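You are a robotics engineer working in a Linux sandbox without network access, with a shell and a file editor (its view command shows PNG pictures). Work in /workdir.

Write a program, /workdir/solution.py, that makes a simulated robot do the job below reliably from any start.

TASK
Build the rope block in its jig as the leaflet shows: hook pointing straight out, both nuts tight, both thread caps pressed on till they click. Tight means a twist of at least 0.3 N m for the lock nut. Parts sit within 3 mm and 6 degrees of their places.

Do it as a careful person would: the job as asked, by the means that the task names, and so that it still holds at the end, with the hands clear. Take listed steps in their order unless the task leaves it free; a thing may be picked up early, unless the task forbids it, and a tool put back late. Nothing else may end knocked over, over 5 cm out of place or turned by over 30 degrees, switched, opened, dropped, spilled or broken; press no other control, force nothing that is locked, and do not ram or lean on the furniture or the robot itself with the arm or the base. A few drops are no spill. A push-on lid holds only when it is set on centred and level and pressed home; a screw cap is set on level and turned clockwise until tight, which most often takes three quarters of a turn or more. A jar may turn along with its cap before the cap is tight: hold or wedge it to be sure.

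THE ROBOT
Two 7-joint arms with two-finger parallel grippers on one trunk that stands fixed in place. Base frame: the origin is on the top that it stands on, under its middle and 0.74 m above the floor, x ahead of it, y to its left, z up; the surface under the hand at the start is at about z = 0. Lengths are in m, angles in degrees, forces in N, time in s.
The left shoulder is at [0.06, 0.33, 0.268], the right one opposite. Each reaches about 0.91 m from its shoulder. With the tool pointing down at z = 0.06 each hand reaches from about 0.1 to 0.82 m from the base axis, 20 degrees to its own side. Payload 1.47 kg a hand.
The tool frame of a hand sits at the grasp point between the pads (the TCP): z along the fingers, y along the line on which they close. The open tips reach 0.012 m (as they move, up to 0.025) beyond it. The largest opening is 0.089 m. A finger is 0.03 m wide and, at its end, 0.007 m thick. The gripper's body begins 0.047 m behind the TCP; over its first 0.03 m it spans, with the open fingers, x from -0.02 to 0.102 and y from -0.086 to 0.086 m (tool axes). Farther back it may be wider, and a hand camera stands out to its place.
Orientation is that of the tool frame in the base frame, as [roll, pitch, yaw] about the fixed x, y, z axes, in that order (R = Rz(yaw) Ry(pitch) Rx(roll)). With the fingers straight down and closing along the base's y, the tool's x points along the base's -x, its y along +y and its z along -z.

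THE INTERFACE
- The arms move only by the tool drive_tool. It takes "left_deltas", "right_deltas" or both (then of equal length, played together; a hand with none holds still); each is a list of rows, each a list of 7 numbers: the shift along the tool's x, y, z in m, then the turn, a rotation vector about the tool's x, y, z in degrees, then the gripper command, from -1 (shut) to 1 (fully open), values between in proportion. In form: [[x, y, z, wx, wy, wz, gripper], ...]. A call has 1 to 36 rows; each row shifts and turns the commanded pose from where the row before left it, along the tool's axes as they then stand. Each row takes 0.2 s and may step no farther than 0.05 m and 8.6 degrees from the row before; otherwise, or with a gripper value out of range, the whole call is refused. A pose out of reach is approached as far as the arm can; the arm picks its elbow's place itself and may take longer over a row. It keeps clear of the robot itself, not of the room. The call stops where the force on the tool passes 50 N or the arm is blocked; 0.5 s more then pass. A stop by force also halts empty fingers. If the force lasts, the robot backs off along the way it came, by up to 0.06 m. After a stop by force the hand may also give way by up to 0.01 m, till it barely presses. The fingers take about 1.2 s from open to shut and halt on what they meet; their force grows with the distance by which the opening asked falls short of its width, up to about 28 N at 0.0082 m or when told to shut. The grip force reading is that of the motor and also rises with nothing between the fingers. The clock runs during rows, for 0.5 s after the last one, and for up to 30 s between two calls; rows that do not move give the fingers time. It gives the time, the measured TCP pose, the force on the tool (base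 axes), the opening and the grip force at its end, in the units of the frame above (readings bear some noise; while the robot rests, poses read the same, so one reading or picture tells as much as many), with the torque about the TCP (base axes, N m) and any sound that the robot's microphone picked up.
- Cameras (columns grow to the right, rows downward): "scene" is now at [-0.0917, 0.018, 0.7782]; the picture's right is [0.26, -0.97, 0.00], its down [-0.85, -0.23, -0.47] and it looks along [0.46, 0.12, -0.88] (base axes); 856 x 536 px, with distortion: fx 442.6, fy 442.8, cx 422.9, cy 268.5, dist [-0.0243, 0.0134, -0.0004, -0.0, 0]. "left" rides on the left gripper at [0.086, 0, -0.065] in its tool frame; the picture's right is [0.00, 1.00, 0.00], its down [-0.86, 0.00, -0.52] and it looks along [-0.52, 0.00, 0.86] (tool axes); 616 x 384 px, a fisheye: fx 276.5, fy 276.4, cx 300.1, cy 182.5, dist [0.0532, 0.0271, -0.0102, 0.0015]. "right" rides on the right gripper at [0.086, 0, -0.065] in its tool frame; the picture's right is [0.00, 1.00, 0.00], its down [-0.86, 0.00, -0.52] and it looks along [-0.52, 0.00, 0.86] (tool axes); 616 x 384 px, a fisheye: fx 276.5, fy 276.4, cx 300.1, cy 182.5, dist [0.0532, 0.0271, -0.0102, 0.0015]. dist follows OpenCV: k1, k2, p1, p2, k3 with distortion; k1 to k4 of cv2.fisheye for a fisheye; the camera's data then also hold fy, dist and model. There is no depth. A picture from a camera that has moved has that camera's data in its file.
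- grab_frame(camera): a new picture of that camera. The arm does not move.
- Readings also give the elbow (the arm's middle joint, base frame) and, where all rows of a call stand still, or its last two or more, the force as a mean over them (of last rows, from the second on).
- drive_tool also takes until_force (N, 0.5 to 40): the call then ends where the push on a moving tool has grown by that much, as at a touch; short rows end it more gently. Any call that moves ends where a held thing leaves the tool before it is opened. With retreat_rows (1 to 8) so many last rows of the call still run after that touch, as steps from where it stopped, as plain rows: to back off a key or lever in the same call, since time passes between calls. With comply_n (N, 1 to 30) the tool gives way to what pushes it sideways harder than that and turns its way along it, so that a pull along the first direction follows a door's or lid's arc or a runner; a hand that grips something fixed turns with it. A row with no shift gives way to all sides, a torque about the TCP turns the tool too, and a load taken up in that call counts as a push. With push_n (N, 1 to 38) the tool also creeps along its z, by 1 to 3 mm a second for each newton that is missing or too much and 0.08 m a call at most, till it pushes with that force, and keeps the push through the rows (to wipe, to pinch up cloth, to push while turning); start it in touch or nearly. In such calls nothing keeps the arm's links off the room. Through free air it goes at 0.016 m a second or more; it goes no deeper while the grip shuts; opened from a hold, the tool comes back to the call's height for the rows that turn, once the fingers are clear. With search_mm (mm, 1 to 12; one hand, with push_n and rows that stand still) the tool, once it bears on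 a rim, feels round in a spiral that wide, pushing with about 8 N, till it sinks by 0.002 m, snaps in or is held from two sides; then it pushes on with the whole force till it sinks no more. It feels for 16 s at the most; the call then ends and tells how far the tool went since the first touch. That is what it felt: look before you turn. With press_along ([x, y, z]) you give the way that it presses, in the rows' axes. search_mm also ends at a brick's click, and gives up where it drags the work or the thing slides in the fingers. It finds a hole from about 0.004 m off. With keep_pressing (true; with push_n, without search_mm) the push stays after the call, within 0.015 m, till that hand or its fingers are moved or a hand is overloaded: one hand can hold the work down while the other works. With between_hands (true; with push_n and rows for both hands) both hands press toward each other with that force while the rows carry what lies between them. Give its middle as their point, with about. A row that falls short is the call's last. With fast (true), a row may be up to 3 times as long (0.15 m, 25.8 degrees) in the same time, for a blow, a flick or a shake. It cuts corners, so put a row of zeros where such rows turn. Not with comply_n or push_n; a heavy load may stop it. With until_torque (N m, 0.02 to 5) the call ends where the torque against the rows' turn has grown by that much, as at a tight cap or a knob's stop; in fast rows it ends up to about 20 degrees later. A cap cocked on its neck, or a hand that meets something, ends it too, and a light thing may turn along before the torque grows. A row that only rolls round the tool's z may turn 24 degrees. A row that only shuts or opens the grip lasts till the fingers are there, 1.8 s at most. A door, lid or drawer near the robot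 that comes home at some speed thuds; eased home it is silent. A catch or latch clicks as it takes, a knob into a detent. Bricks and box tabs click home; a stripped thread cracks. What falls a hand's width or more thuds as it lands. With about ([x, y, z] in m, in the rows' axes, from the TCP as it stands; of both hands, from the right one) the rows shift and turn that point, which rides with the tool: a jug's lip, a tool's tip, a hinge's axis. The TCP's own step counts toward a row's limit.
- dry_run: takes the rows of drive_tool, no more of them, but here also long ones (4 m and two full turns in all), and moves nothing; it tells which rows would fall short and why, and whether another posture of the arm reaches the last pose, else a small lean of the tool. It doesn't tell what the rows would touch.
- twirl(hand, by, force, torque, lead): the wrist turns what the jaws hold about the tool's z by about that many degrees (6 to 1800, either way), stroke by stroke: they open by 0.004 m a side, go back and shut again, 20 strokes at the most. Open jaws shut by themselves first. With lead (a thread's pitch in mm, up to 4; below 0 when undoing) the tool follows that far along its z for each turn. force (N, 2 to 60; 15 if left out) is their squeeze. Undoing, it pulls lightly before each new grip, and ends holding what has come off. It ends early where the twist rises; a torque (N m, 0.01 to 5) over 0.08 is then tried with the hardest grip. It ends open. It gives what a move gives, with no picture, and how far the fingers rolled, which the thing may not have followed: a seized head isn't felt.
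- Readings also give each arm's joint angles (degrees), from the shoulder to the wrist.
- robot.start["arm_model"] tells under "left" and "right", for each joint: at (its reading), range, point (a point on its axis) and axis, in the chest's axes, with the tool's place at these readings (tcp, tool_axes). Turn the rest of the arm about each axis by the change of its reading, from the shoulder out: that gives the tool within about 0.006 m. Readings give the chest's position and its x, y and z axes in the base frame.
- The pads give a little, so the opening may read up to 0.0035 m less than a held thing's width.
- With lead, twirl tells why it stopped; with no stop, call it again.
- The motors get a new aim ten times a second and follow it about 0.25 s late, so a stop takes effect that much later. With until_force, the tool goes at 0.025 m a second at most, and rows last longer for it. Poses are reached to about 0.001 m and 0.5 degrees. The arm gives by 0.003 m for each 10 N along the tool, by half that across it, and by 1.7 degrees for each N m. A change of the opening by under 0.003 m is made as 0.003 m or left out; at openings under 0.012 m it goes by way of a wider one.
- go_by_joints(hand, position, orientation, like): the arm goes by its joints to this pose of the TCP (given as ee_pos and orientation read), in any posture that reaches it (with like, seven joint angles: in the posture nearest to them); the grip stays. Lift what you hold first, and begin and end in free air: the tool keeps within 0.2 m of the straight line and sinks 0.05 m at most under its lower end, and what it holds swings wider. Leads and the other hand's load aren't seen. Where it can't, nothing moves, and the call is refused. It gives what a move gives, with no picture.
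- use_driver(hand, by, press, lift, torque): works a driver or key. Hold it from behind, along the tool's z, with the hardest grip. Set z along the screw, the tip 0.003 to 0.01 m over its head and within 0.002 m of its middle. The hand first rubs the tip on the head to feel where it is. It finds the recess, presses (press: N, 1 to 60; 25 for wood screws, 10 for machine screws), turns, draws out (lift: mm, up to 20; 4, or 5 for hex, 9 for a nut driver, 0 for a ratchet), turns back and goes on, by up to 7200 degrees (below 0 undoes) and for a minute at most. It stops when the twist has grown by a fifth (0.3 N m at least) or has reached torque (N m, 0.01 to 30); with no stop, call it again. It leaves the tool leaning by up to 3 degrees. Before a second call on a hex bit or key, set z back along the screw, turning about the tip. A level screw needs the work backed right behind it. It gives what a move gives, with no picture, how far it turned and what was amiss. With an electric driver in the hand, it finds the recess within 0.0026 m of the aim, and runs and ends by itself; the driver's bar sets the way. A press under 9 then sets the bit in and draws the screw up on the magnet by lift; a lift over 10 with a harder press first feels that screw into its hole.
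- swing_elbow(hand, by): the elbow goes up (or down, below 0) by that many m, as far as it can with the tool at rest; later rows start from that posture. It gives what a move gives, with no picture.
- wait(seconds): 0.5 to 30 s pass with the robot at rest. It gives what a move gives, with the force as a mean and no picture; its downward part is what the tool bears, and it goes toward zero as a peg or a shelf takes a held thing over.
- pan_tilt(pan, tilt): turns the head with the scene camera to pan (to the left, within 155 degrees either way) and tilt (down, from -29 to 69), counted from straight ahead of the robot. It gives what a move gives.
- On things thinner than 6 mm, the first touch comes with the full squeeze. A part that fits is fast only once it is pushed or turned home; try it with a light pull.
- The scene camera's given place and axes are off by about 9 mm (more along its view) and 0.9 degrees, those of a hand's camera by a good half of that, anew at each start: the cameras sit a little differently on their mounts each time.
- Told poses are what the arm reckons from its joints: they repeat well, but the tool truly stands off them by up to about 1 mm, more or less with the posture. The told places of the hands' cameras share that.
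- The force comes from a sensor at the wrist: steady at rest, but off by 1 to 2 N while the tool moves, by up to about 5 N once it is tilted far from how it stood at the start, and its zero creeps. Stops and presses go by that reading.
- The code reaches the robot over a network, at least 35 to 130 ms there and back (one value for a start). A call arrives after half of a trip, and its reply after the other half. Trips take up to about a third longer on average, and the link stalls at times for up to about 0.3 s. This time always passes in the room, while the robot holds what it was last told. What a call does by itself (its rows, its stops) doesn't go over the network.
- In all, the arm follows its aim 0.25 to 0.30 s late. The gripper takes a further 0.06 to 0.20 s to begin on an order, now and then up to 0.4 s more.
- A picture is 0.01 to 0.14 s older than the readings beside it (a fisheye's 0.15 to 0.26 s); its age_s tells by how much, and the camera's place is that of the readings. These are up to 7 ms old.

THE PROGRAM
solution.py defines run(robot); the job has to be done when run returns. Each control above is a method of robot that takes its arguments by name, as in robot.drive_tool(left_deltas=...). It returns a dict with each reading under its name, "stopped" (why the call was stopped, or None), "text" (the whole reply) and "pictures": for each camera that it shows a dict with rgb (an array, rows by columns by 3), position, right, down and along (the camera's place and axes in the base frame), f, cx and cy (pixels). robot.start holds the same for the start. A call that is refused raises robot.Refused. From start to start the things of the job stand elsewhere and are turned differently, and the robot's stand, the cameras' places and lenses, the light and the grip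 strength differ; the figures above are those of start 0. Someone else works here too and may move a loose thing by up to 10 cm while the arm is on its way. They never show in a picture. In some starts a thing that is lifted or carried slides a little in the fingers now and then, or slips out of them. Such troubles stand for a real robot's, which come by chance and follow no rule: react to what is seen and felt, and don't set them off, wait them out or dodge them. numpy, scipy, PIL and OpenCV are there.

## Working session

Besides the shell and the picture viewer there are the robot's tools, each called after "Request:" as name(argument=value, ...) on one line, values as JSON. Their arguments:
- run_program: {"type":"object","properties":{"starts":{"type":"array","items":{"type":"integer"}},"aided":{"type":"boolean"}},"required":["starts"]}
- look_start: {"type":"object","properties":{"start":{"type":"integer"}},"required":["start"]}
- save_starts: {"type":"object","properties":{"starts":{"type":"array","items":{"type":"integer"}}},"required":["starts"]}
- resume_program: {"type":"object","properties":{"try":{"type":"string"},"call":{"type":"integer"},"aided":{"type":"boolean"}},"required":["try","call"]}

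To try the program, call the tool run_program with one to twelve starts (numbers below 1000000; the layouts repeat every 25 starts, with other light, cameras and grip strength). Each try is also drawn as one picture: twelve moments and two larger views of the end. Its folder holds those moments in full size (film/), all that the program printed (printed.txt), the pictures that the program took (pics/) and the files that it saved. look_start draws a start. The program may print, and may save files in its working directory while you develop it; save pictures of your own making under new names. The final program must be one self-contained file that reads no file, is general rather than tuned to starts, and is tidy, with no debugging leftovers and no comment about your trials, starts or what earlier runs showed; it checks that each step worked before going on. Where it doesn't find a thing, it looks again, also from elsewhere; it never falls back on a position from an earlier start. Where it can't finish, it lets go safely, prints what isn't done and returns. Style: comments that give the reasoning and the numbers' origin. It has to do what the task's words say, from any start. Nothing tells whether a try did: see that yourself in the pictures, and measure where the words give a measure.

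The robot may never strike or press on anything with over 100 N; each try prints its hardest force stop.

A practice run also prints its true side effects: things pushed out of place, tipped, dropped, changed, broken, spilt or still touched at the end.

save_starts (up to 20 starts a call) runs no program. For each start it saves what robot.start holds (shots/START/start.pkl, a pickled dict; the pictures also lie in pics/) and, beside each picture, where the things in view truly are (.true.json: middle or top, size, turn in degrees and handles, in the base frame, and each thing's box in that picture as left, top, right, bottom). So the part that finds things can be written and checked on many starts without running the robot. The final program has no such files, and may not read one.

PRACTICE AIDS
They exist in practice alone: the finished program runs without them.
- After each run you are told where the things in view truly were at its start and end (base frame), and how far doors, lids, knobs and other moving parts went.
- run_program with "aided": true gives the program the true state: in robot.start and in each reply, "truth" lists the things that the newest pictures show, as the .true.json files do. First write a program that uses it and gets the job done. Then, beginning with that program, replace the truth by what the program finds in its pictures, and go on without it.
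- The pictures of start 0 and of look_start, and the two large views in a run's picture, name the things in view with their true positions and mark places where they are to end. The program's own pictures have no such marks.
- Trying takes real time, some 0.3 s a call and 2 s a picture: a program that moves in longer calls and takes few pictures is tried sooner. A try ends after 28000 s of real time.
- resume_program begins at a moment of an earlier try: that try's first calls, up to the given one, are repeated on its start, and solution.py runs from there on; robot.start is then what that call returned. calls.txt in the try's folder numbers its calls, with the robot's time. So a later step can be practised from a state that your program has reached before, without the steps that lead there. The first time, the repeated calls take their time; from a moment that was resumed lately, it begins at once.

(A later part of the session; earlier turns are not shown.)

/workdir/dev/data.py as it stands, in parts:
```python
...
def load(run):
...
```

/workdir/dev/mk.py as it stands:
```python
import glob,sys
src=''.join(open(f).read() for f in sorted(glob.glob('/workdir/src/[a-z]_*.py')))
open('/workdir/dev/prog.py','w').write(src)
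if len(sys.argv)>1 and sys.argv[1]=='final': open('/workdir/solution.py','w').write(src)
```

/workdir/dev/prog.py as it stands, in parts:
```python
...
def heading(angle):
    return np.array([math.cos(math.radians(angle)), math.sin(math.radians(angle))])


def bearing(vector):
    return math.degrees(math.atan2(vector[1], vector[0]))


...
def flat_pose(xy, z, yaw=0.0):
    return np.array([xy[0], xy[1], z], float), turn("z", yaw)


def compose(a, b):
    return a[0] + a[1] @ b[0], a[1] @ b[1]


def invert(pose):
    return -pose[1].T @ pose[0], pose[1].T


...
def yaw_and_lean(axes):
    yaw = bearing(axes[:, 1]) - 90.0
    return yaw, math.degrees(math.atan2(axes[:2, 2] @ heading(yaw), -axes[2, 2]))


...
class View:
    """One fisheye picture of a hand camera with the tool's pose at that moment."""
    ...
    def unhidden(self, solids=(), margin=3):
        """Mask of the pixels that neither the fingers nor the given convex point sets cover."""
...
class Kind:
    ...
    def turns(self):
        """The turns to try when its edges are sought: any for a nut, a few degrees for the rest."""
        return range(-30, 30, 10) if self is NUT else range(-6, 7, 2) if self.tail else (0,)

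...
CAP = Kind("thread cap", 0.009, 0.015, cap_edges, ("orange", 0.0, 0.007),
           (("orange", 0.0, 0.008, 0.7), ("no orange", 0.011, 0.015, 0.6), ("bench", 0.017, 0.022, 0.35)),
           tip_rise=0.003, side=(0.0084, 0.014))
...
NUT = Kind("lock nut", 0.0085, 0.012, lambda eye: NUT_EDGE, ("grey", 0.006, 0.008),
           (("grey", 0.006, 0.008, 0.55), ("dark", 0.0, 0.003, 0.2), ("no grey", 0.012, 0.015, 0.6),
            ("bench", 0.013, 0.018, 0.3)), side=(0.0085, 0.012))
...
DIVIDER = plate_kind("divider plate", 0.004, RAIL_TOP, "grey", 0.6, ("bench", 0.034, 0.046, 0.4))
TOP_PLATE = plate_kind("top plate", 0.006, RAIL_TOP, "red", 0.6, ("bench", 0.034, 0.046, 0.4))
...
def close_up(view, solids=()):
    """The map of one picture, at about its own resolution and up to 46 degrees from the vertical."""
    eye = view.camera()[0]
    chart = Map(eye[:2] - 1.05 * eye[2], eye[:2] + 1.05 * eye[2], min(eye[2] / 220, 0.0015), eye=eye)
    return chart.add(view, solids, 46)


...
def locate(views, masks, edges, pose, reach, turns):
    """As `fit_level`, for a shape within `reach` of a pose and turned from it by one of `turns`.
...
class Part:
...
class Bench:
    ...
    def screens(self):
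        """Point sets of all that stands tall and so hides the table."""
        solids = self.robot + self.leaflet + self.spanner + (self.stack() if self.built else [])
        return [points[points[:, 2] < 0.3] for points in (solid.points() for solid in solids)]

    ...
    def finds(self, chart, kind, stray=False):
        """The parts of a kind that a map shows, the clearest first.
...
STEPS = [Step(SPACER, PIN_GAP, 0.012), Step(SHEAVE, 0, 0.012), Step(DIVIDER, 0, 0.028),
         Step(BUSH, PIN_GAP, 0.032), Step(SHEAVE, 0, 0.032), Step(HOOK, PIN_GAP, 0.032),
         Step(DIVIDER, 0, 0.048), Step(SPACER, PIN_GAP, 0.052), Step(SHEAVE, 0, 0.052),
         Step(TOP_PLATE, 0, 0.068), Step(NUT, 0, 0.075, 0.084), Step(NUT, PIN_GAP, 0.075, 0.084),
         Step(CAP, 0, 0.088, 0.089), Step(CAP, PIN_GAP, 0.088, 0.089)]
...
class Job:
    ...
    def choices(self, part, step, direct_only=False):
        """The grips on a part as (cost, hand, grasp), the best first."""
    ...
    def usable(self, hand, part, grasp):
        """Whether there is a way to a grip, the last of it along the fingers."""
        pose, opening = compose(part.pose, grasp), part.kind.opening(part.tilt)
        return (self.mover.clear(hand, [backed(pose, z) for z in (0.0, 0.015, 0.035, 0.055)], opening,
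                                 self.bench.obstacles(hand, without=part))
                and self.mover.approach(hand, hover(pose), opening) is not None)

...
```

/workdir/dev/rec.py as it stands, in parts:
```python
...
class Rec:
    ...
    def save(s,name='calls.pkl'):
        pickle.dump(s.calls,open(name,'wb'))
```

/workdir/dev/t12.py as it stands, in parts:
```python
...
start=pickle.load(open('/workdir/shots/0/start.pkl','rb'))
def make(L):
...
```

```bash
cd /workdir; python3 dev/mk.py final; for d in runs/055_*; do echo == $d $(grep -h ' twist ' $d/log.txt | awk '{printf "%s ",$NF}') clicks $(grep -c 'click' $d/log.txt) $(tail -1 $d/log.txt); grep -h '!!' $d/log.txt | grep -v "is built" | sed 's/; the commanded.*//' | cut -c1-150 | head -14; done; grep -n "" runs/055_start1205/log.txt | sed -n '/===== thread cap on the hook/,+32p' | cut -c1-120
```

```text
== runs/055_start1116 0.41 0.33 for clicks 0 cpu 60
[319 494s] !! divider plate on the main pin at 48 mm: the left arm did not arrive: stopped in row 1 (left hand): the held thing left the tool
[490 750s] !! lock nut on the main pin at 75 mm: the fingers missed the lock nut, ending 0 mm apart
[548 973s] !! lock nut on the hook pin at 75 mm: the left arm cannot get there
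[552 986s] !! lock nut on the hook pin at 75 mm: the left arm cannot get there
[556 998s] !! lock nut on the hook pin at 75 mm: the left arm cannot get there
[560 1010s] !! lock nut on the hook pin at 75 mm: the left arm cannot get there
== runs/055_start1205 0.37 0.36 for clicks 0 cpu 75
[308 497s] !! divider plate on the main pin at 48 mm: the fingers missed the divider plate, ending 16 mm apart
[391 611s] !! spacer on the hook pin at 52 mm: the right arm did not arrive: stopped in row 1 (right hand): the held thing left the tool
[434 676s] !! spacer on the hook pin at 52 mm: the right arm did not arrive: stopped in row 7 (right hand): the held thing left the tool
[480 746s] !! sheave on the main pin at 52 mm: the left arm cannot reach down there
[487 767s] !! sheave on the main pin at 52 mm: the left arm cannot get there
== runs/055_start1211 0.35 0.32 for clicks 0 cpu 55
[351 549s] !! spacer on the hook pin at 52 mm: the fingers missed the spacer, ending 0 mm apart
== runs/055_start1300 0.42 0.35 for clicks 0 cpu 111
[149 223s] !! sheave on the main pin at 12 mm: the left arm did not arrive: stopped in row 6 (left hand): the held thing left the tool
[400 623s] !! spacer on the hook pin at 52 mm: the left arm did not arrive: stopped in row 5 (left hand): the held thing left the tool
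[668 1141s] !! lock nut on the hook pin at 75 mm: the left arm did not arrive: stopped in row 6 (left hand): the held thing left the tool
[753 1402s] !! thread cap on the main pin at 88 mm: the right arm did not arrive: stopped in row 6 (right hand): the held thing left the tool
== runs/055_start1301 0.43 0.35 for clicks 0 cpu 48
== runs/055_start1303 0.39 0.35 for clicks 0 cpu 54
[211 314s] !! brass bush on the hook pin at 32 mm: the fingers missed the brass bush, ending 0 mm apart
[306 457s] !! hook on the hook pin at 32 mm: the left arm did not arrive: stopped in row 5 (left hand): the held thing left the tool
== runs/055_start1304 0.39 0.35 for clicks 0 cpu 54
[373 598s] !! sheave on the main pin at 52 mm: the right arm cannot get there
== runs/055_start1308 0.40 0.37 for clicks 0 cpu 68
[147 224s] !! sheave on the main pin at 12 mm: the fingers missed the sheave, ending 70 mm apart
[393 623s] !! sheave on the main pin at 52 mm: the right arm cannot get there
[395 625s] !! sheave on the main pin at 52 mm: the right arm cannot get there
== runs/055_start1310 0.40 0.34 for clicks 0 cpu 52
[265 409s] !! hook on the hook pin at 32 mm: the fingers missed the hook, ending 0 mm apart
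222:[731 1388s] ===== thread cap on the hook pin at 88 mm
223:[731 1388s] choose thread cap [ 0.165 -0.249] right1 [13, 38, 3, 7, 0]
224:[740 1406s]    fit measure [-0.1  -0.36] -0.0 q 0.94
225:[743 1412s] lower 0.5 F[0.1, 0.9, 0.6] M[-0.14, 0.02, 0.0]
226:[744 1413s] grip 17.6
227:[748 1421s] lower 1.3 F[0.3, 0.8, 0.9] M[-0.12, 0.04, -0.01]
228:[751 1426s] set_down [ 0.38 -0.06  0.  ]
229:[751 1426s] choose thread cap [ 0.38 -0.06] right [42, 40, 3, 0, 0]
230:[760 1443s]    fit measure [0.3  0.31] -0.0 q 0.99
231:[763 1448s] lower 0.3 F[0.7, 0.5, 0.6] M[-0.09, 0.11, -0.01]
232:[764 1450s] grip 17.6
233:[773 1458s]    fit measure_held [ 0.65 -1.12] -0.0 q 0.61
234:[773 1458s]    fit measure_pins [0.35 0.1 ] 0.0 q 0.89
235:[776 1464s] lower 4.7 F[1.0, 0.2, 0.3] M[-0.09, 0.03, -0.01]
236:[778 1467s] feel_for_hole True
237:[780 1469s] lower -0.1 F[2.0, 1.7, 0.5] M[-0.05, 0.1, -0.01]
238:[785 1474s] seated thread cap on the hook pin at 88 mm True
239:[786 1476s] grip 0.0
240:[789 1483s] !! The rope block is built.
241:#627 twirl 720.0 None 
242:#630 twirl 720.0 None 
243:#633 twirl 668.0 None the twist at the wrist rose to the torque asked for
244:#675 twirl 720.0 None 
245:#678 twirl 720.0 None 
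246:#681 twirl 720.0 None 
247:#730 drive_tool None snap stopped in row 21 (left hand): the force on the tool changed by as much as 
248:#788 drive_tool None snap stopped in row 20 (right hand): the force on the tool changed by as much as
249:cpu 75
```

```bash
cd /workdir; cmp solution.py dev/cand_055.py && echo same; grep -c "" solution.py; grep -nE "open\(|sys\.|truth|pickle|import " solution.py; grep -h "choose.*, 31\]" runs/055_*/log.txt; grep -l "leant" runs/055_*/log.txt runs/053_*/log.txt; grep -c snap runs/055_*/log.txt | tr '\n' ' '
```

```text
same
2157
12:import contextlib
13:import copy
14:import functools
15:import itertools
16:import math
17:from dataclasses import dataclass
19:import cv2
20:import numpy as np
21:from scipy.optimize import least_squares
22:from scipy.spatial.transform import Rotation
913:    # The mount's error shifts the plate another way in each picture, so the mean place is near the truth.
[556 998s] choose lock nut [0.164 0.254] left-1 [14, -38, 3, -22, 31]
[823 1511s] choose thread cap [0.313 0.091] left [36, -42, 3, 42, 31]
[217 318s] choose brass bush [0.082 0.415] left [10, 75, 3, 0, 31]
runs/055_start1116/log.txt:2 runs/055_start1205/log.txt:2 runs/055_start1211/log.txt:2 runs/055_start1300/log.txt:2 runs/055_start1301/log.txt:2 runs/055_start1303/log.txt:2 runs/055_start1304/log.txt:2 runs/055_start1308/log.txt:2 runs/055_start1310/log.txt:2 
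```

Request:
run_program(starts=[1402,1406,1407,1415,1417,1419,1420,1422,1416,1405])

```text
start 1402: the program ran to its end; ended at 1257 s after 668 calls; force stops 0; side effects: none; picture: runs/056_start1402/film.png
truly, at the start (base frame, m): rope sheave middle [0.643, -0.2, 0.008], turned -50.0 degrees; rope sheave middle [0.828, -0.218, 0.008], turned -59.0 degrees; rope sheave middle [0.833, 0.028, 0.008], turned 112.0 degrees; divider plate middle [0.277, 0.05, 0.016], turned 180.0 degrees; black spacer middle [0.418, -0.129, 0.008], turned 42.0 degrees; divider plate middle [0.277, -0.04, 0.016], turned 180.0 degrees; black spacer middle [0.676, 0.163, 0.008], turned -25.0 degrees; top cheek plate middle [0.272, -0.131, 0.017], turned -178.0 degrees; brass hook bush middle [0.596, -0.095, 0.008], turned -149.0 degrees; lifting hook middle [0.569, 0.171, 0.008], turned 168.0 degrees; lock nut middle [0.755, -0.095, 0.006], turned 175.0 degrees; thread cap middle [0.565, 0.101, 0.008], turned -3.0 degrees; lock nut middle [0.637, -0.104, 0.006], turned -100.0 degrees; thread cap middle [0.346, -0.161, 0.008], turned 168.0 degrees; block leaflet middle [0.469, -0.369, 0.133], turned 178.0 degrees; blue box spanner middle [0.15, -0.03, 0.054], turned -90.0 degrees
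truly, at the end (base frame, m): rope sheave middle [0.571, -0.001, 0.02], turned -67.0 degrees; rope sheave middle [0.571, 0.0, 0.04], turned -47.0 degrees; rope sheave middle [0.571, -0.001, 0.06], turned 124.0 degrees; divider plate middle [0.556, 0.0, 0.03], turned 177.0 degrees; black spacer middle [0.525, 0.002, 0.02], turned 13.0 degrees; divider plate middle [0.555, 0.0, 0.05], turned 177.0 degrees; black spacer middle [0.525, 0.002, 0.06], turned -14.0 degrees; top cheek plate middle [0.555, 0.0, 0.071], turned 177.0 degrees; lifting hook middle [0.492, 0.002, 0.04], turned 178.0 degrees; lock nut middle [0.525, 0.002, 0.08], turned 137.0 degrees; thread cap middle [0.571, -0.001, 0.096], turned -52.0 degrees; lock nut middle [0.571, -0.001, 0.081], turned -144.0 degrees; thread cap middle [0.525, 0.002, 0.096], turned -100.0 degrees; block leaflet middle [0.469, -0.369, 0.133], turned 178.0 degrees
brass bush on the hook pin at 32 mm: the fingers missed the brass bush, ending 0 mm apart
The rope block is built.

start 1406: the program ran to its end; ended at 1220 s after 633 calls; force stops 0; side effects: none; picture: runs/056_start1406/film.png
truly, at the start (base frame, m): rope sheave middle [0.383, 0.291, 0.008], turned -38.0 degrees; rope sheave middle [0.183, 0.312, 0.008], turned 141.0 degrees; rope sheave middle [0.174, 0.103, 0.008], turned -165.0 degrees; divider plate middle [0.25, -0.223, 0.016], turned -90.0 degrees; black spacer middle [0.375, 0.205, 0.008], turned -58.0 degrees; divider plate middle [0.34, -0.223, 0.016], turned -90.0 degrees; black spacer middle [0.228, 0.037, 0.008], turned -98.0 degrees; top cheek plate middle [0.43, -0.223, 0.017], turned -90.0 degrees; brass hook bush middle [0.535, 0.323, 0.008], turned -35.0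 degrees; lifting hook middle [0.289, 0.458, 0.008], turned -17.0 degrees; lock nut middle [0.255, 0.151, 0.006], turned 136.0 degrees; thread cap middle [0.392, 0.069, 0.008], turned 129.0 degrees; lock nut middle [0.166, -0.017, 0.006], turned 160.0 degrees; thread cap middle [0.448, -0.042, 0.008], turned -142.0 degrees; pinned cheek plate middle [0.3, 0.054, 0.051], turned -90.0 degrees; block leaflet middle [0.632, -0.108, 0.133], turned -99.0 degrees
truly, at the end (base frame, m): rope sheave middle [0.301, 0.069, 0.04], turned -129.0 degrees; rope sheave middle [0.301, 0.069, 0.06], turned 64.0 degrees; rope sheave middle [0.301, 0.069, 0.02], turned 163.0 degrees; divider plate middle [0.3, 0.054, 0.05], turned -92.0 degrees; black spacer middle [0.299, 0.024, 0.02], turned -134.0 degrees; divider plate middle [0.301, 0.054, 0.03], turned -92.0 degrees; black spacer middle [0.299, 0.023, 0.06], turned -12.0 degrees; top cheek plate middle [0.301, 0.054, 0.071], turned -92.0 degrees; lifting hook middle [0.298, -0.011, 0.04], turned -93.0 degrees; lock nut middle [0.299, 0.024, 0.08], turned -75.0 degrees; thread cap middle [0.299, 0.024, 0.096], turned 65.0 degrees; lock nut middle [0.301, 0.07, 0.081], turned -175.0 degrees; thread cap middle [0.301, 0.07, 0.096], turned -84.0 degrees; blue box spanner middle [0.33, -0.35, 0.054], turned 0.0 degrees; pinned cheek plate middle [0.3, 0.054, 0.051], turned -92.0 degrees; block leaflet middle [0.632, -0.108, 0.133], turned -99.0 degrees
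The rope block is built.

start 1407: the program ran to its end; ended at 1208 s after 634 calls; force stops 0; side effects: none; picture: runs/056_start1407/film.png
truly, at the start (base frame, m): rope sheave middle [0.255, 0.288, 0.008], turned -104.0 degrees; rope sheave middle [0.105, 0.16, 0.008], turned -173.0 degrees; rope sheave middle [0.119, -0.017, 0.008], turned -143.0 degrees; divider plate middle [0.2, -0.323, 0.016], turned -90.0 degrees; black spacer middle [0.314, 0.056, 0.008], turned -158.0 degrees; divider plate middle [0.29, -0.323, 0.016], turned -90.0 degrees; black spacer middle [0.274, -0.2, 0.008], turned -79.0 degrees; top cheek plate middle [0.38, -0.323, 0.017], turned -90.0 degrees; brass hook bush middle [0.326, 0.327, 0.008], turned -126.0 degrees; lifting hook middle [0.28, 0.161, 0.008], turned 66.0 degrees; lock nut middle [0.386, -0.114, 0.006], turned -158.0 degrees; thread cap middle [0.331, -0.052, 0.008], turned -175.0 degrees; lock nut middle [0.378, 0.032, 0.006], turned -82.0 degrees; thread cap middle [0.367, -0.245, 0.008], turned 117.0 degrees; block leaflet middle [0.553, -0.119, 0.133], turned -90.0 degrees; blue box spanner middle [0.28, -0.45, 0.054], turned 0.0 degrees
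truly, at the end (base frame, m): rope sheave middle [0.251, -0.029, 0.04], turned 178.0 degrees; rope sheave middle [0.251, -0.03, 0.06], turned 169.0 degrees; rope sheave middle [0.251, -0.029, 0.02], turned -85.0 degrees; divider plate middle [0.251, -0.045, 0.05], turned -93.0 degrees; black spacer middle [0.248, -0.076, 0.02], turned -158.0 degrees; divider plate middle [0.25, -0.045, 0.03], turned -93.0 degrees; black spacer middle [0.249, -0.075, 0.06], turned -70.0 degrees; top cheek plate middle [0.25, -0.046, 0.071], turned -93.0 degrees; lifting hook middle [0.249, -0.11, 0.04], turned -92.0 degrees; lock nut middle [0.251, -0.03, 0.081], turned -176.0 degrees; thread cap middle [0.251, -0.03, 0.096], turned -89.0 degrees; lock nut middle [0.249, -0.076, 0.08], turned -137.0 degrees; thread cap middle [0.249, -0.076, 0.096], turned 173.0 degrees; blue box spanner middle [0.28, -0.45, 0.054], turned 0.0 degrees; block leaflet middle [0.553, -0.119, 0.133], turned -90.0 degrees; pinned cheek plate middle [0.25, -0.046, 0.051], turned -93.0 degrees
lock nut on the main pin at 75 mm: the fingers missed the lock nut, ending 0 mm apart
The rope block is built.

start 1415: the program ran to its end; ended at 621 s after 456 calls; force stops 0; side effects: none; picture: runs/056_start1415/film.png
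truly, at the start (base frame, m): rope sheave middle [0.169, 0.12, 0.008], turned -178.0 degrees; rope sheave middle [0.118, 0.442, 0.008], turned 171.0 degrees; rope sheave middle [0.345, 0.403, 0.008], turned 129.0 degrees; divider plate middle [0.25, -0.223, 0.016], turned -90.0 degrees; black spacer middle [0.169, 0.057, 0.008], turned 133.0 degrees; divider plate middle [0.349, -0.224, 0.016], turned -87.0 degrees; black spacer middle [0.186, 0.198, 0.008], turned -156.0 degrees; top cheek plate middle [0.43, -0.223, 0.017], turned -90.0 degrees; brass hook bush middle [0.213, 0.004, 0.008], turned -69.0 degrees; lifting hook middle [0.281, 0.224, 0.008], turned 57.0 degrees; lock nut middle [0.295, -0.127, 0.006], turned 19.0 degrees; thread cap middle [0.217, 0.062, 0.008], turned 32.0 degrees; lock nut middle [0.191, -0.054, 0.006], turned -83.0 degrees; thread cap middle [0.535, -0.302, 0.008], turned 127.0 degrees; block leaflet middle [0.557, 0.066, 0.133], turned -92.0 degrees; pinned cheek plate middle [0.3, 0.054, 0.051], turned -90.0 degrees
truly, at the end (base frame, m): rope sheave middle [0.3, 0.07, 0.02], turned 151.0 degrees; rope sheave middle [0.118, 0.442, 0.008], turned 171.0 degrees; rope sheave middle [0.3, 0.07, 0.04], turned 25.0 degrees; divider plate middle [0.3, 0.054, 0.03], turned -90.0 degrees; black spacer middle [0.3, 0.023, 0.02], turned 114.0 degrees; divider plate middle [0.396, -0.003, 0.002], turned -79.0 degrees; black spacer middle [0.186, 0.198, 0.008], turned -156.0 degrees; top cheek plate middle [0.43, -0.223, 0.017], turned -90.0 degrees; brass hook bush middle [0.3, 0.023, 0.04], turned -49.0 degrees; lifting hook middle [0.299, -0.011, 0.04], turned -93.0 degrees; lock nut middle [0.295, -0.127, 0.006], turned 19.0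 degrees; thread cap middle [0.217, 0.062, 0.008], turned 32.0 degrees; lock nut middle [0.191, -0.054, 0.006], turned -83.0 degrees; thread cap middle [0.535, -0.302, 0.008], turned 127.0 degrees; blue box spanner middle [0.33, -0.35, 0.054], turned 0.0 degrees; block leaflet middle [0.557, 0.066, 0.133], turned -92.0 degrees
brass bush on the hook pin at 32 mm: the left arm did not arrive: stopped in row 1 (left hand): the held thing left the tool; the commanded pose is now the measured one
brass bush on the hook pin at 32 mm: the fingers missed the brass bush, ending 0 mm apart
divider plate on the main pin at 48 mm: the right arm did not arrive: stopped in row 11 (right hand): the held thing left the tool; the commanded pose is now the measured one
Stopped: no hand can get at a divider plate. Not done: divider plate on the main pin at 48 mm and the 7 steps after it.

start 1417: the program ran to its end; ended at 1350 s after 721 calls; force stops 0; side effects: none; picture: runs/056_start1417/film.png
truly, at the start (base frame, m): rope sheave middle [0.206, 0.475, 0.008], turned -19.0 degrees; rope sheave middle [0.122, 0.0, 0.008], turned 82.0 degrees; rope sheave middle [0.097, 0.188, 0.008], turned -135.0 degrees; divider plate middle [0.2, -0.273, 0.016], turned -90.0 degrees; black spacer middle [0.162, 0.322, 0.008], turned 91.0 degrees; divider plate middle [0.29, -0.273, 0.016], turned -90.0 degrees; black spacer middle [0.269, 0.193, 0.008], turned 39.0 degrees; top cheek plate middle [0.38, -0.273, 0.017], turned -90.0 degrees; brass hook bush middle [0.357, 0.115, 0.008], turned 151.0 degrees; lifting hook middle [0.404, 0.229, 0.008], turned 3.0 degrees; lock nut middle [0.471, 0.348, 0.006], turned 34.0 degrees; thread cap middle [0.238, -0.157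, 0.008], turned 163.0 degrees; lock nut middle [0.219, 0.196, 0.006], turned -103.0 degrees; thread cap middle [0.388, 0.163, 0.008], turned 103.0 degrees; block leaflet middle [0.583, -0.053, 0.133], turned -93.0 degrees; pinned cheek plate middle [0.25, 0.004, 0.051], turned -90.0 degrees
truly, at the end (base frame, m): rope sheave middle [0.251, 0.021, 0.04], turned -157.0 degrees; rope sheave middle [0.251, 0.021, 0.02], turned 140.0 degrees; rope sheave middle [0.251, 0.02, 0.06], turned -153.0 degrees; divider plate middle [0.25, 0.005, 0.05], turned -93.0 degrees; black spacer middle [0.249, -0.026, 0.06], turned -3.0 degrees; divider plate middle [0.25, 0.005, 0.03], turned -93.0 degrees; black spacer middle [0.248, -0.025, 0.02], turned -4.0 degrees; top cheek plate middle [0.251, 0.005, 0.071], turned -93.0 degrees; lifting hook middle [0.249, -0.06, 0.04], turned -92.0 degrees; lock nut middle [0.251, 0.02, 0.081], turned -116.0 degrees; thread cap middle [0.248, -0.025, 0.096], turned -157.0 degrees; lock nut middle [0.248, -0.025, 0.08], turned 164.0 degrees; thread cap middle [0.251, 0.02, 0.096], turned 40.0 degrees; blue box spanner middle [0.28, -0.4, 0.054], turned 0.0 degrees; block leaflet middle [0.583, -0.053, 0.133], turned -93.0 degrees
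spacer on the hook pin at 12 mm: the fingers missed the spacer, ending 0 mm apart
sheave on the main pin at 52 mm: the right arm cannot get there
sheave on the main pin at 52 mm: the right arm cannot get there
lock nut on the main pin at 75 mm: the left arm did not arrive: stopped in row 7 (left hand): the held thing left the tool; the commanded pose is now the measured one
The rope block is built.

start 1419: the program ran to its end; ended at 1477 s after 827 calls; force stops 0; side effects: none; picture: runs/056_start1419/film.png
truly, at the start (base frame, m): rope sheave middle [0.28, 0.417, 0.008], turned 75.0 degrees; rope sheave middle [0.134, 0.112, 0.008], turned -157.0 degrees; rope sheave middle [0.319, 0.295, 0.008], turned 153.0 degrees; divider plate middle [0.2, -0.273, 0.016], turned -90.0 degrees; black spacer middle [0.337, 0.078, 0.008], turned 48.0 degrees; divider plate middle [0.29, -0.273, 0.016], turned -90.0 degrees; black spacer middle [0.151, 0.256, 0.008], turned 97.0 degrees; top cheek plate middle [0.38, -0.273, 0.017], turned -90.0 degrees; brass hook bush middle [0.485, 0.099, 0.008], turned 142.0 degrees; lifting hook middle [0.453, 0.192, 0.008], turned -51.0 degrees; lock nut middle [0.236, -0.163, 0.006], turned -50.0 degrees; thread cap middle [0.445, 0.008, 0.008], turned -2.0 degrees; lock nut middle [0.321, -0.13, 0.006], turned -65.0 degrees; thread cap middle [0.328, 0.01, 0.008], turned 43.0 degrees; pinned cheek plate middle [0.25, 0.004, 0.051], turned -90.0 degrees; block leaflet middle [0.621, 0.07, 0.133], turned -89.0 degrees
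truly, at the end (base frame, m): rope sheave middle [0.251, 0.02, 0.06], turned -33.0 degrees; rope sheave middle [0.251, 0.021, 0.04], turned -175.0 degrees; rope sheave middle [0.251, 0.021, 0.02], turned 58.0 degrees; divider plate middle [0.251, 0.005, 0.05], turned -93.0 degrees; black spacer middle [0.248, -0.025, 0.02], turned -25.0 degrees; divider plate middle [0.25, 0.005, 0.03], turned -93.0 degrees; black spacer middle [0.248, -0.025, 0.06], turned 50.0 degrees; top cheek plate middle [0.25, 0.005, 0.071], turned -93.0 degrees; lifting hook middle [0.249, -0.059, 0.04], turned -92.0 degrees; lock nut middle [0.251, 0.02, 0.081], turned 4.0 degrees; thread cap middle [0.248, -0.025, 0.096], turned -27.0 degrees; lock nut middle [0.248, -0.025, 0.08], turned 44.0 degrees; thread cap middle [0.251, 0.02, 0.096], turned -51.0 degrees; blue box spanner middle [0.28, -0.4, 0.054], turned 0.0 degrees
sheave on the main pin at 12 mm: the left arm did not arrive: stopped in row 6 (left hand): the held thing left the tool; the commanded pose is now the measured one
brass bush on the hook pin at 32 mm: the fingers missed the brass bush, ending 0 mm apart
hook on the hook pin at 32 mm: the fingers missed the hook, ending 22 mm apart
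hook on the hook pin at 32 mm: the fingers missed the hook, ending 22 mm apart
hook on the hook pin at 32 mm: the left arm did not arrive: stopped in row 5 (left hand): the held thing left the tool; the commanded pose is now the measured one
thread cap on the hook pin at 88 mm: the left arm did not arrive: stopped in row 3 (left hand): the held thing left the tool; the commanded pose is now the measured one
thread cap on the hook pin at 88 mm: the thread cap slipped out of the fingers
The rope block is built.

start 1420: the program ran to its end; ended at 1280 s after 664 calls; force stops 0; side effects: none; picture: runs/056_start1420/film.png
truly, at the start (base frame, m): rope sheave middle [0.418, 0.306, 0.008], turned -105.0 degrees; rope sheave middle [0.169, 0.034, 0.008], turned -93.0 degrees; rope sheave middle [0.309, 0.221, 0.008], turned -136.0 degrees; divider plate middle [0.25, -0.323, 0.016], turned -90.0 degrees; black spacer middle [0.392, -0.249, 0.008], turned 163.0 degrees; divider plate middle [0.349, -0.327, 0.016], turned -90.0 degrees; black spacer middle [0.447, 0.139, 0.008], turned 81.0 degrees; top cheek plate middle [0.43, -0.323, 0.017], turned -90.0 degrees; brass hook bush middle [0.406, -0.043, 0.008], turned 85.0 degrees; lifting hook middle [0.481, -0.011, 0.008], turned 81.0 degrees; lock nut middle [0.229, 0.123, 0.006], turned 82.0 degrees; thread cap middle [0.423, -0.144, 0.008], turned 74.0 degrees; lock nut middle [0.376, -0.36, 0.006], turned 24.0 degrees; thread cap middle [0.372, 0.031, 0.008], turned -24.0 degrees; pinned cheek plate middle [0.3, -0.046, 0.051], turned -90.0 degrees; blue box spanner middle [0.33, -0.45, 0.054], turned 0.0 degrees
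truly, at the end (base frame, m): rope sheave middle [0.301, -0.03, 0.04], turned 163.0 degrees; rope sheave middle [0.301, -0.03, 0.02], turned -110.0 degrees; rope sheave middle [0.301, -0.031, 0.06], turned 161.0 degrees; divider plate middle [0.3, -0.045, 0.05], turned -93.0 degrees; black spacer middle [0.299, -0.076, 0.06], turned -51.0 degrees; divider plate middle [0.3, -0.047, 0.03], turned -93.0 degrees; black spacer middle [0.298, -0.076, 0.02], turned 18.0 degrees; top cheek plate middle [0.301, -0.046, 0.071], turned -93.0 degrees; lifting hook middle [0.299, -0.111, 0.04], turned -93.0 degrees; lock nut middle [0.301, -0.03, 0.081], turned 4.0 degrees; thread cap middle [0.301, -0.03, 0.096], turned 131.0 degrees; lock nut middle [0.299, -0.076, 0.08], turned 104.0 degrees; thread cap middle [0.299, -0.076, 0.096], turned -81.0 degrees; blue box spanner middle [0.33, -0.45, 0.054], turned 0.0 degrees; pinned cheek plate middle [0.3, -0.046, 0.051], turned -93.0 degrees
thread cap on the hook pin at 88 mm: the fingers missed the thread cap, ending 0 mm apart
The rope block is built.

start 1422: the program ran to its end; ended at 1285 s after 667 calls; force stops 0; side effects: none; picture: runs/056_start1422/film.png
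truly, at the start (base frame, m): rope sheave middle [0.409, 0.393, 0.008], turned 6.0 degrees; rope sheave middle [0.478, 0.26, 0.008], turned -93.0 degrees; rope sheave middle [0.262, 0.337, 0.008], turned -76.0 degrees; divider plate middle [0.25, -0.273, 0.016], turned -90.0 degrees; black spacer middle [0.372, -0.193, 0.008], turned 23.0 degrees; divider plate middle [0.34, -0.273, 0.016], turned -90.0 degrees; black spacer middle [0.132, 0.107, 0.008], turned -66.0 degrees; top cheek plate middle [0.43, -0.273, 0.017], turned -90.0 degrees; brass hook bush middle [0.507, 0.022, 0.008], turned -36.0 degrees; lifting hook middle [0.264, 0.226, 0.008], turned -101.0 degrees; lock nut middle [0.419, 0.196, 0.006], turned -128.0 degrees; thread cap middle [0.457, 0.0, 0.008], turned -171.0 degrees; lock nut middle [0.258, 0.102, 0.006], turned 45.0 degrees; thread cap middle [0.41, 0.023, 0.008], turned -162.0 degrees; block leaflet middle [0.672, -0.06, 0.133], turned -91.0 degrees; pinned cheek plate middle [0.3, 0.004, 0.051], turned -90.0 degrees
truly, at the end (base frame, m): rope sheave middle [0.301, 0.021, 0.02], turned -103.0 degrees; rope sheave middle [0.301, 0.02, 0.04], turned -171.0 degrees; rope sheave middle [0.301, 0.021, 0.06], turned -169.0 degrees; divider plate middle [0.3, 0.005, 0.05], turned -93.0 degrees; black spacer middle [0.298, -0.025, 0.02], turned 78.0 degrees; divider plate middle [0.3, 0.005, 0.03], turned -93.0 degrees; black spacer middle [0.299, -0.026, 0.06], turned -83.0 degrees; top cheek plate middle [0.3, 0.005, 0.071], turned -93.0 degrees; lifting hook middle [0.299, -0.058, 0.04], turned -92.0 degrees; lock nut middle [0.301, 0.021, 0.081], turned -176.0 degrees; thread cap middle [0.301, 0.021, 0.096], turned -129.0 degrees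; lock nut middle [0.298, -0.025, 0.08], turned -138.0 degrees; thread cap middle [0.298, -0.025, 0.096], turned 151.0 degrees; blue box spanner middle [0.33, -0.4, 0.054], turned 0.0 degrees
divider plate on the main pin at 48 mm: the fingers missed the divider plate, ending 0 mm apart
The rope block is built.

start 1416: the program ran to its end; ended at 1327 s after 713 calls; force stops 0; side effects: none; picture: runs/056_start1416/film.png
truly, at the start (base frame, m): rope sheave middle [0.497, -0.116, 0.008], turned -147.0 degrees; rope sheave middle [0.237, 0.1, 0.008], turned 128.0 degrees; rope sheave middle [0.156, -0.257, 0.008], turned -130.0 degrees; divider plate middle [0.725, -0.061, 0.016], turned 1.0 degrees; black spacer middle [0.467, -0.185, 0.008], turned -95.0 degrees; divider plate middle [0.725, 0.047, 0.016], turned -2.0 degrees; black spacer middle [0.316, 0.067, 0.008], turned -63.0 degrees; top cheek plate middle [0.725, 0.128, 0.017], turned -3.0 degrees; brass hook bush middle [0.305, -0.139, 0.008], turned 87.0 degrees; lifting hook middle [0.065, 0.115, 0.008], turned 136.0 degrees; lock nut middle [0.393, 0.136, 0.006], turned 91.0 degrees; thread cap middle [0.258, -0.027, 0.008], turned 75.0 degrees; lock nut middle [0.161, 0.253, 0.006], turned -150.0 degrees; thread cap middle [0.62, 0.025, 0.008], turned 176.0 degrees; block leaflet middle [0.508, 0.336, 0.133], turned -4.0 degrees; pinned cheek plate middle [0.446, 0.0, 0.051], turned 0.0 degrees
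truly, at the end (base frame, m): rope sheave middle [0.43, 0.001, 0.02], turned 180.0 degrees; rope sheave middle [0.43, 0.001, 0.04], turned 50.0 degrees; rope sheave middle [0.43, 0.001, 0.06], turned -163.0 degrees; divider plate middle [0.446, 0.0, 0.03], turned -3.0 degrees; black spacer middle [0.476, -0.002, 0.02], turned -120.0 degrees; divider plate middle [0.446, 0.0, 0.05], turned -3.0 degrees; black spacer middle [0.476, -0.002, 0.06], turned -125.0 degrees; top cheek plate middle [0.446, 0.0, 0.071], turned -3.0 degrees; lifting hook middle [0.509, -0.001, 0.04], turned -2.0 degrees; lock nut middle [0.43, 0.001, 0.081], turned 35.0 degrees; thread cap middle [0.43, 0.001, 0.096], turned 13.0 degrees; lock nut middle [0.476, -0.002, 0.08], turned -167.0 degrees; thread cap middle [0.476, -0.002, 0.096], turned -159.0 degrees; block leaflet middle [0.508, 0.336, 0.133], turned -4.0 degrees
lock nut on the main pin at 75 mm: there is no clear way for the lock nut
lock nut on the hook pin at 75 mm: the left arm cannot get there
lock nut on the hook pin at 75 mm: the left arm cannot get there
lock nut on the hook pin at 75 mm: the left arm cannot get there
lock nut on the hook pin at 75 mm: the left arm cannot get there
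The rope block is built.

start 1405: the program ran to its end; ended at 1459 s after 782 calls; force stops 1, the hardest at 50 N; side effects: none; picture: runs/056_start1405/film.png
truly, at the start (base frame, m): rope sheave middle [0.151, 0.175, 0.008], turned -92.0 degrees; rope sheave middle [0.359, 0.033, 0.008], turned -61.0 degrees; rope sheave middle [0.063, 0.218, 0.008], turned -89.0 degrees; divider plate middle [0.2, -0.323, 0.016], turned -90.0 degrees; black spacer middle [0.347, -0.111, 0.008], turned -3.0 degrees; divider plate middle [0.29, -0.323, 0.016], turned -90.0 degrees; black spacer middle [0.144, -0.107, 0.008], turned 49.0 degrees; top cheek plate middle [0.38, -0.323, 0.017], turned -90.0 degrees; brass hook bush middle [0.255, 0.346, 0.008], turned -179.0 degrees; lifting hook middle [0.25, 0.11, 0.008], turned 131.0 degrees; lock nut middle [0.088, -0.117, 0.006], turned -116.0 degrees; thread cap middle [0.353, 0.204, 0.008], turned -174.0 degrees; lock nut middle [0.449, -0.11, 0.006], turned 26.0 degrees; thread cap middle [0.165, -0.25, 0.008], turned 95.0 degrees; block leaflet middle [0.62, -0.078, 0.133], turned -91.0 degrees; pinned cheek plate middle [0.25, -0.046, 0.051], turned -90.0 degrees
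truly, at the end (base frame, m): rope sheave middle [0.251, -0.03, 0.04], turned -126.0 degrees; rope sheave middle [0.251, -0.03, 0.02], turned -109.0 degrees; rope sheave middle [0.251, -0.03, 0.06], turned -107.0 degrees; divider plate middle [0.25, -0.045, 0.05], turned -93.0 degrees; black spacer middle [0.248, -0.076, 0.02], turned 60.0 degrees; divider plate middle [0.25, -0.045, 0.03], turned -93.0 degrees; black spacer middle [0.249, -0.075, 0.06], turned 65.0 degrees; top cheek plate middle [0.251, -0.045, 0.071], turned -93.0 degrees; lifting hook middle [0.249, -0.108, 0.04], turned -92.0 degrees; lock nut middle [0.249, -0.076, 0.08], turned -136.0 degrees; thread cap middle [0.251, -0.03, 0.096], turned 122.0 degrees; lock nut middle [0.251, -0.03, 0.081], turned 64.0 degrees; thread cap middle [0.249, -0.076, 0.096], turned 138.0 degrees; blue box spanner middle [0.28, -0.45, 0.054], turned 0.0 degrees; pinned cheek plate middle [0.25, -0.046, 0.051], turned -93.0 degrees; block leaflet middle [0.62, -0.078, 0.133], turned -91.0 degrees
divider plate on the main pin at 48 mm: the right arm did not arrive: stopped in row 2 (right hand): the force on the tool passed its limit at 50 N (the readings are from after the stop); the commanded pose is now the measured one
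sheave on the main pin at 52 mm: the left arm cannot reach down there
sheave on the main pin at 52 mm: the left arm cannot get there
The rope block is built.
```

```bash
cd /workdir; cp solution.py dev/final_056.py; cmp solution.py runs/056_start1415/solution.py && echo same; sed -n '385,460p' runs/056_start1415/calls.txt | awk '{printf "%s:%s:%s ",$1,$2,$4}'; ls runs/056_start1415/pics | grep png | tail -28 | tr '\n' ' '; stat -c '%y' runs/056_*/film | cut -c12-19 | sort | tr '\n' ' '
```

```text
same
385:563.6:dry_run 386:564.8:drive_tool 387:565.9:wait 388:565.9:grab_frame 389:566.7:dry_run 390:567.9:drive_tool 391:568.9:wait 392:569.0:grab_frame 393:569.8:dry_run 394:571.0:drive_tool 395:572.0:wait 396:572.1:grab_frame 397:572.9:dry_run 398:574.1:drive_tool 399:575.2:wait 400:575.3:grab_frame 401:576.0:dry_run 402:577.2:drive_tool 403:578.3:wait 404:578.3:grab_frame 405:579.1:dry_run 406:580.3:drive_tool 407:581.3:wait 408:581.4:grab_frame 409:582.2:dry_run 410:583.4:drive_tool 411:584.4:wait 412:584.5:grab_frame 413:585.2:dry_run 414:586.4:drive_tool 415:587.5:wait 416:587.5:grab_frame 417:588.3:dry_run 418:589.5:drive_tool 419:590.5:wait 420:590.6:grab_frame 421:591.4:dry_run 422:592.5:drive_tool 423:593.6:wait 424:593.7:grab_frame 425:594.4:dry_run 426:595.6:drive_tool 427:596.7:wait 428:596.7:grab_frame 429:597.5:dry_run 430:598.7:drive_tool 431:599.7:wait 432:599.8:grab_frame 433:600.5:dry_run 434:601.7:drive_tool 435:602.8:wait 436:602.9:grab_frame 437:603.6:dry_run 438:604.8:drive_tool 439:606.0:wait 440:606.0:grab_frame 441:606.8:dry_run 442:608.0:drive_tool 443:609.0:wait 444:609.1:grab_frame 445:609.9:dry_run 446:611.0:drive_tool 447:612.1:wait 448:612.2:grab_frame 449:612.9:dry_run 450:614.1:drive_tool 451:615.2:wait 452:615.2:grab_frame 453:616.4:drive_tool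 454:616.5:dry_run 455:618.3:drive_tool 456:620.7:go_by_joints 328_left.png 338_left.png 345_left.png 355_left.png 359_left.png 379_left.png 388_right.png 405_left.png 412_left.png 422_left.png 430_left.png 434_left.png 438_left.png 442_left.png 446_left.png 450_left.png 454_left.png 458_left.png 463_left.png 467_left.png 471_left.png 475_left.png 479_left.png 483_left.png 487_left.png 491_left.png 495_left.png 499_left.png 07:58:26 08:15:43 08:17:59 08:18:26 08:18:26 08:19:08 08:19:34 08:20:35 08:20:36 08:21:24 
```

View /workdir/runs/056_start1415/film.png

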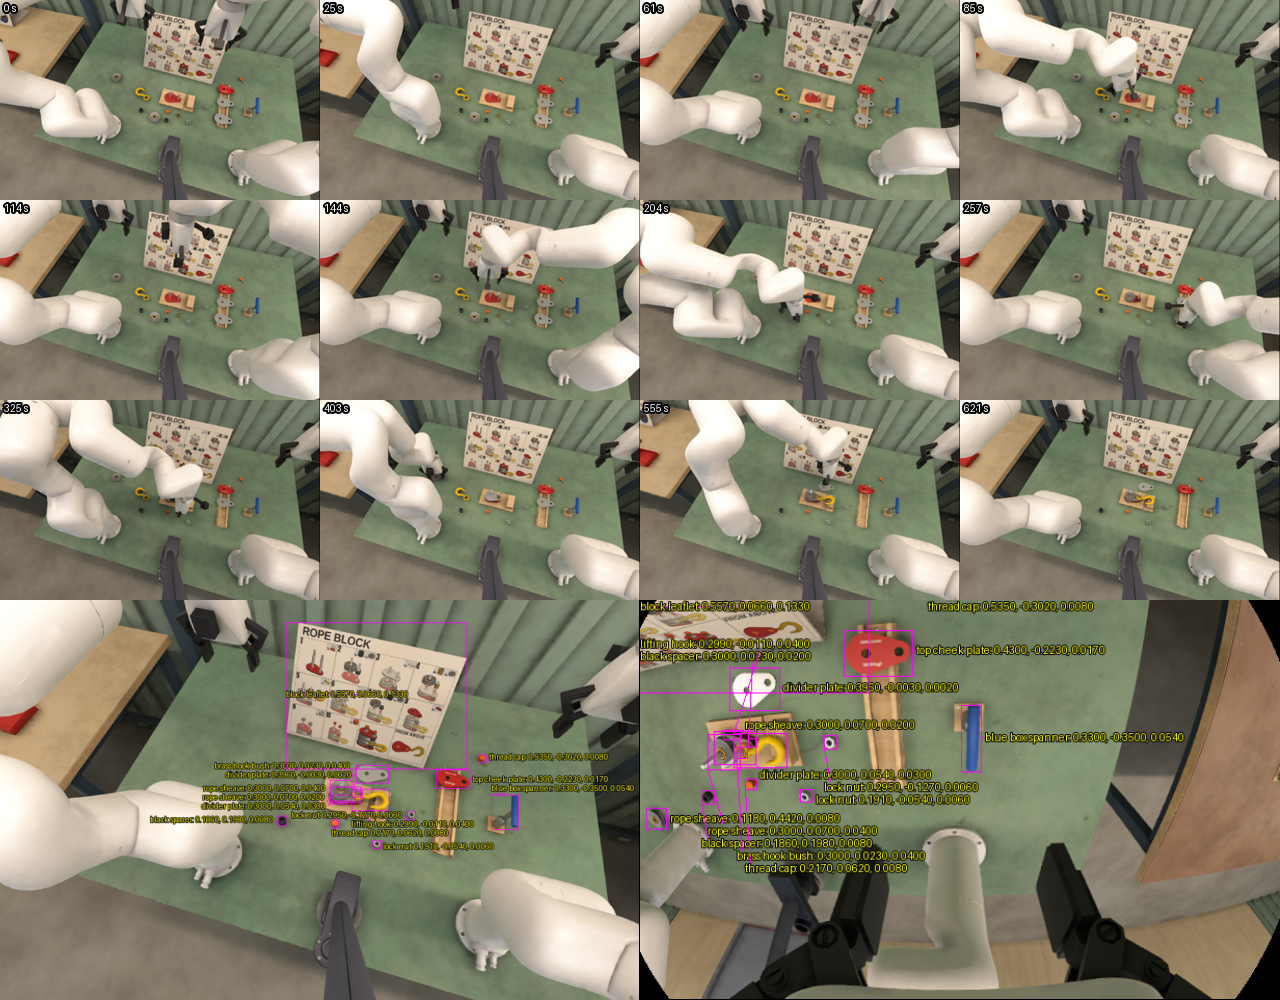

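```bash
cd /workdir/dev; cat > t74.py <<'E'
import json
from t12 import *
from PIL import Image
j=make(15); b=j.bench; st=pickle.load(open('/workdir/shots/15/start.pkl','rb')); h=j.hands[0]
b.built=[Part(s.kind,flat_pose((s.x,0),s.seat)) for s in STEPS[:6]]; b.loose=[p for p in b.loose if p.kind in(TOP_PLATE,NUT,CAP)]; j.steps=STEPS[6:]
true=flat_pose(np.array([.396,-.003])-.016*heading(-79),0,-79); out=[]
for nm in '422 430 434 438 495 499'.split():
    f=f'/workdir/runs/056_start1415/pics/{nm}_left'; p=json.load(open(f+'.json')); p['rgb']=np.array(Image.open(f+'.png').convert('RGB'))
    cam=np.array(p['position']),Rotation.from_matrix(np.column_stack([p[k] for k in('right','down','along')])).as_matrix()
    tool=compose(cam,invert(h.mount)); h.reply=dict(st); h.reply['left_ee_pos']=tool[0]; h.reply['left_orientation']=Rotation.from_matrix(tool[1]).as_euler('xyz',degrees=True); h.reply['left_grip_width']=0.072
    v=View(h,p); ch=close_up(v,b.screens()); ms=[v.unhidden(b.screens())]
    F=[(round(q.score,2),q.pose[0].round(3).tolist(),round(bearing(q.pose[1][:,0]))) for s in(False,True) for q in b.finds(ch,DIVIDER,s)[:1]]
    pose,share=locate([v],ms,DIVIDER.edges,true,0.015,DIVIDER.turns())
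    print(nm,tool[0].round(3),np.round(yaw_and_lean(tool[1])),F,'edges',pose[0].round(3),round(bearing(pose[1][:,0])),round(share,2))
    im=p['rgb'].copy(); im[ms[0]==0]//=2; out.append(im)
Image.fromarray(np.vstack([np.hstack(out[i:i+2]) for i in(0,2)])).save('/tmp/o.png')
p=Part(DIVIDER,true); b.loose.append(p)
print([(round(c),x.name,np.round(yaw_and_lean(compose(true,g)[1])).tolist(),bool(j.usable(x,p,g))) for c,x,g in j.choices(p,STEPS[6])[:8]])
E
timeout 100 python3 t74.py
```

```text
422 [0.399 0.015 0.096] [-260.    0.] [(np.float64(0.85), [0.394, 0.012, 0.0], -80), (np.float64(0.85), [0.394, 0.012, 0.0], -80)] edges [0.391 0.019 0.   ] -79 0.41
430 [0.393 0.013 0.24 ] [-224.    0.] [(np.float64(0.91), [0.39, 0.014, 0.0], -81), (np.float64(0.91), [0.39, 0.014, 0.0], -81)] edges [0.388 0.017 0.   ] -80 0.81
434 [0.394 0.012 0.24 ] [-224.    0.] [(np.float64(0.91), [0.389, 0.014, 0.0], -81), (np.float64(0.91), [0.389, 0.014, 0.0], -81)] edges [0.388 0.017 0.   ] -79 0.76
438 [0.394 0.012 0.24 ] [-224.    0.] [(np.float64(0.91), [0.389, 0.014, 0.0], -81), (np.float64(0.91), [0.389, 0.014, 0.0], -81)] edges [0.388 0.017 0.   ] -80 0.76
495 [0.394 0.012 0.24 ] [-224.    0.] [(np.float64(0.91), [0.389, 0.014, 0.0], -81), (np.float64(0.91), [0.389, 0.014, 0.0], -81)] edges [0.388 0.017 0.   ] -79 0.76
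499 [0.394 0.012 0.24 ] [-224.    0.] [(np.float64(0.91), [0.389, 0.014, 0.0], -81), (np.float64(0.91), [0.389, 0.014, 0.0], -81)] edges [0.388 0.017 0.   ] -79 0.76
[]
```

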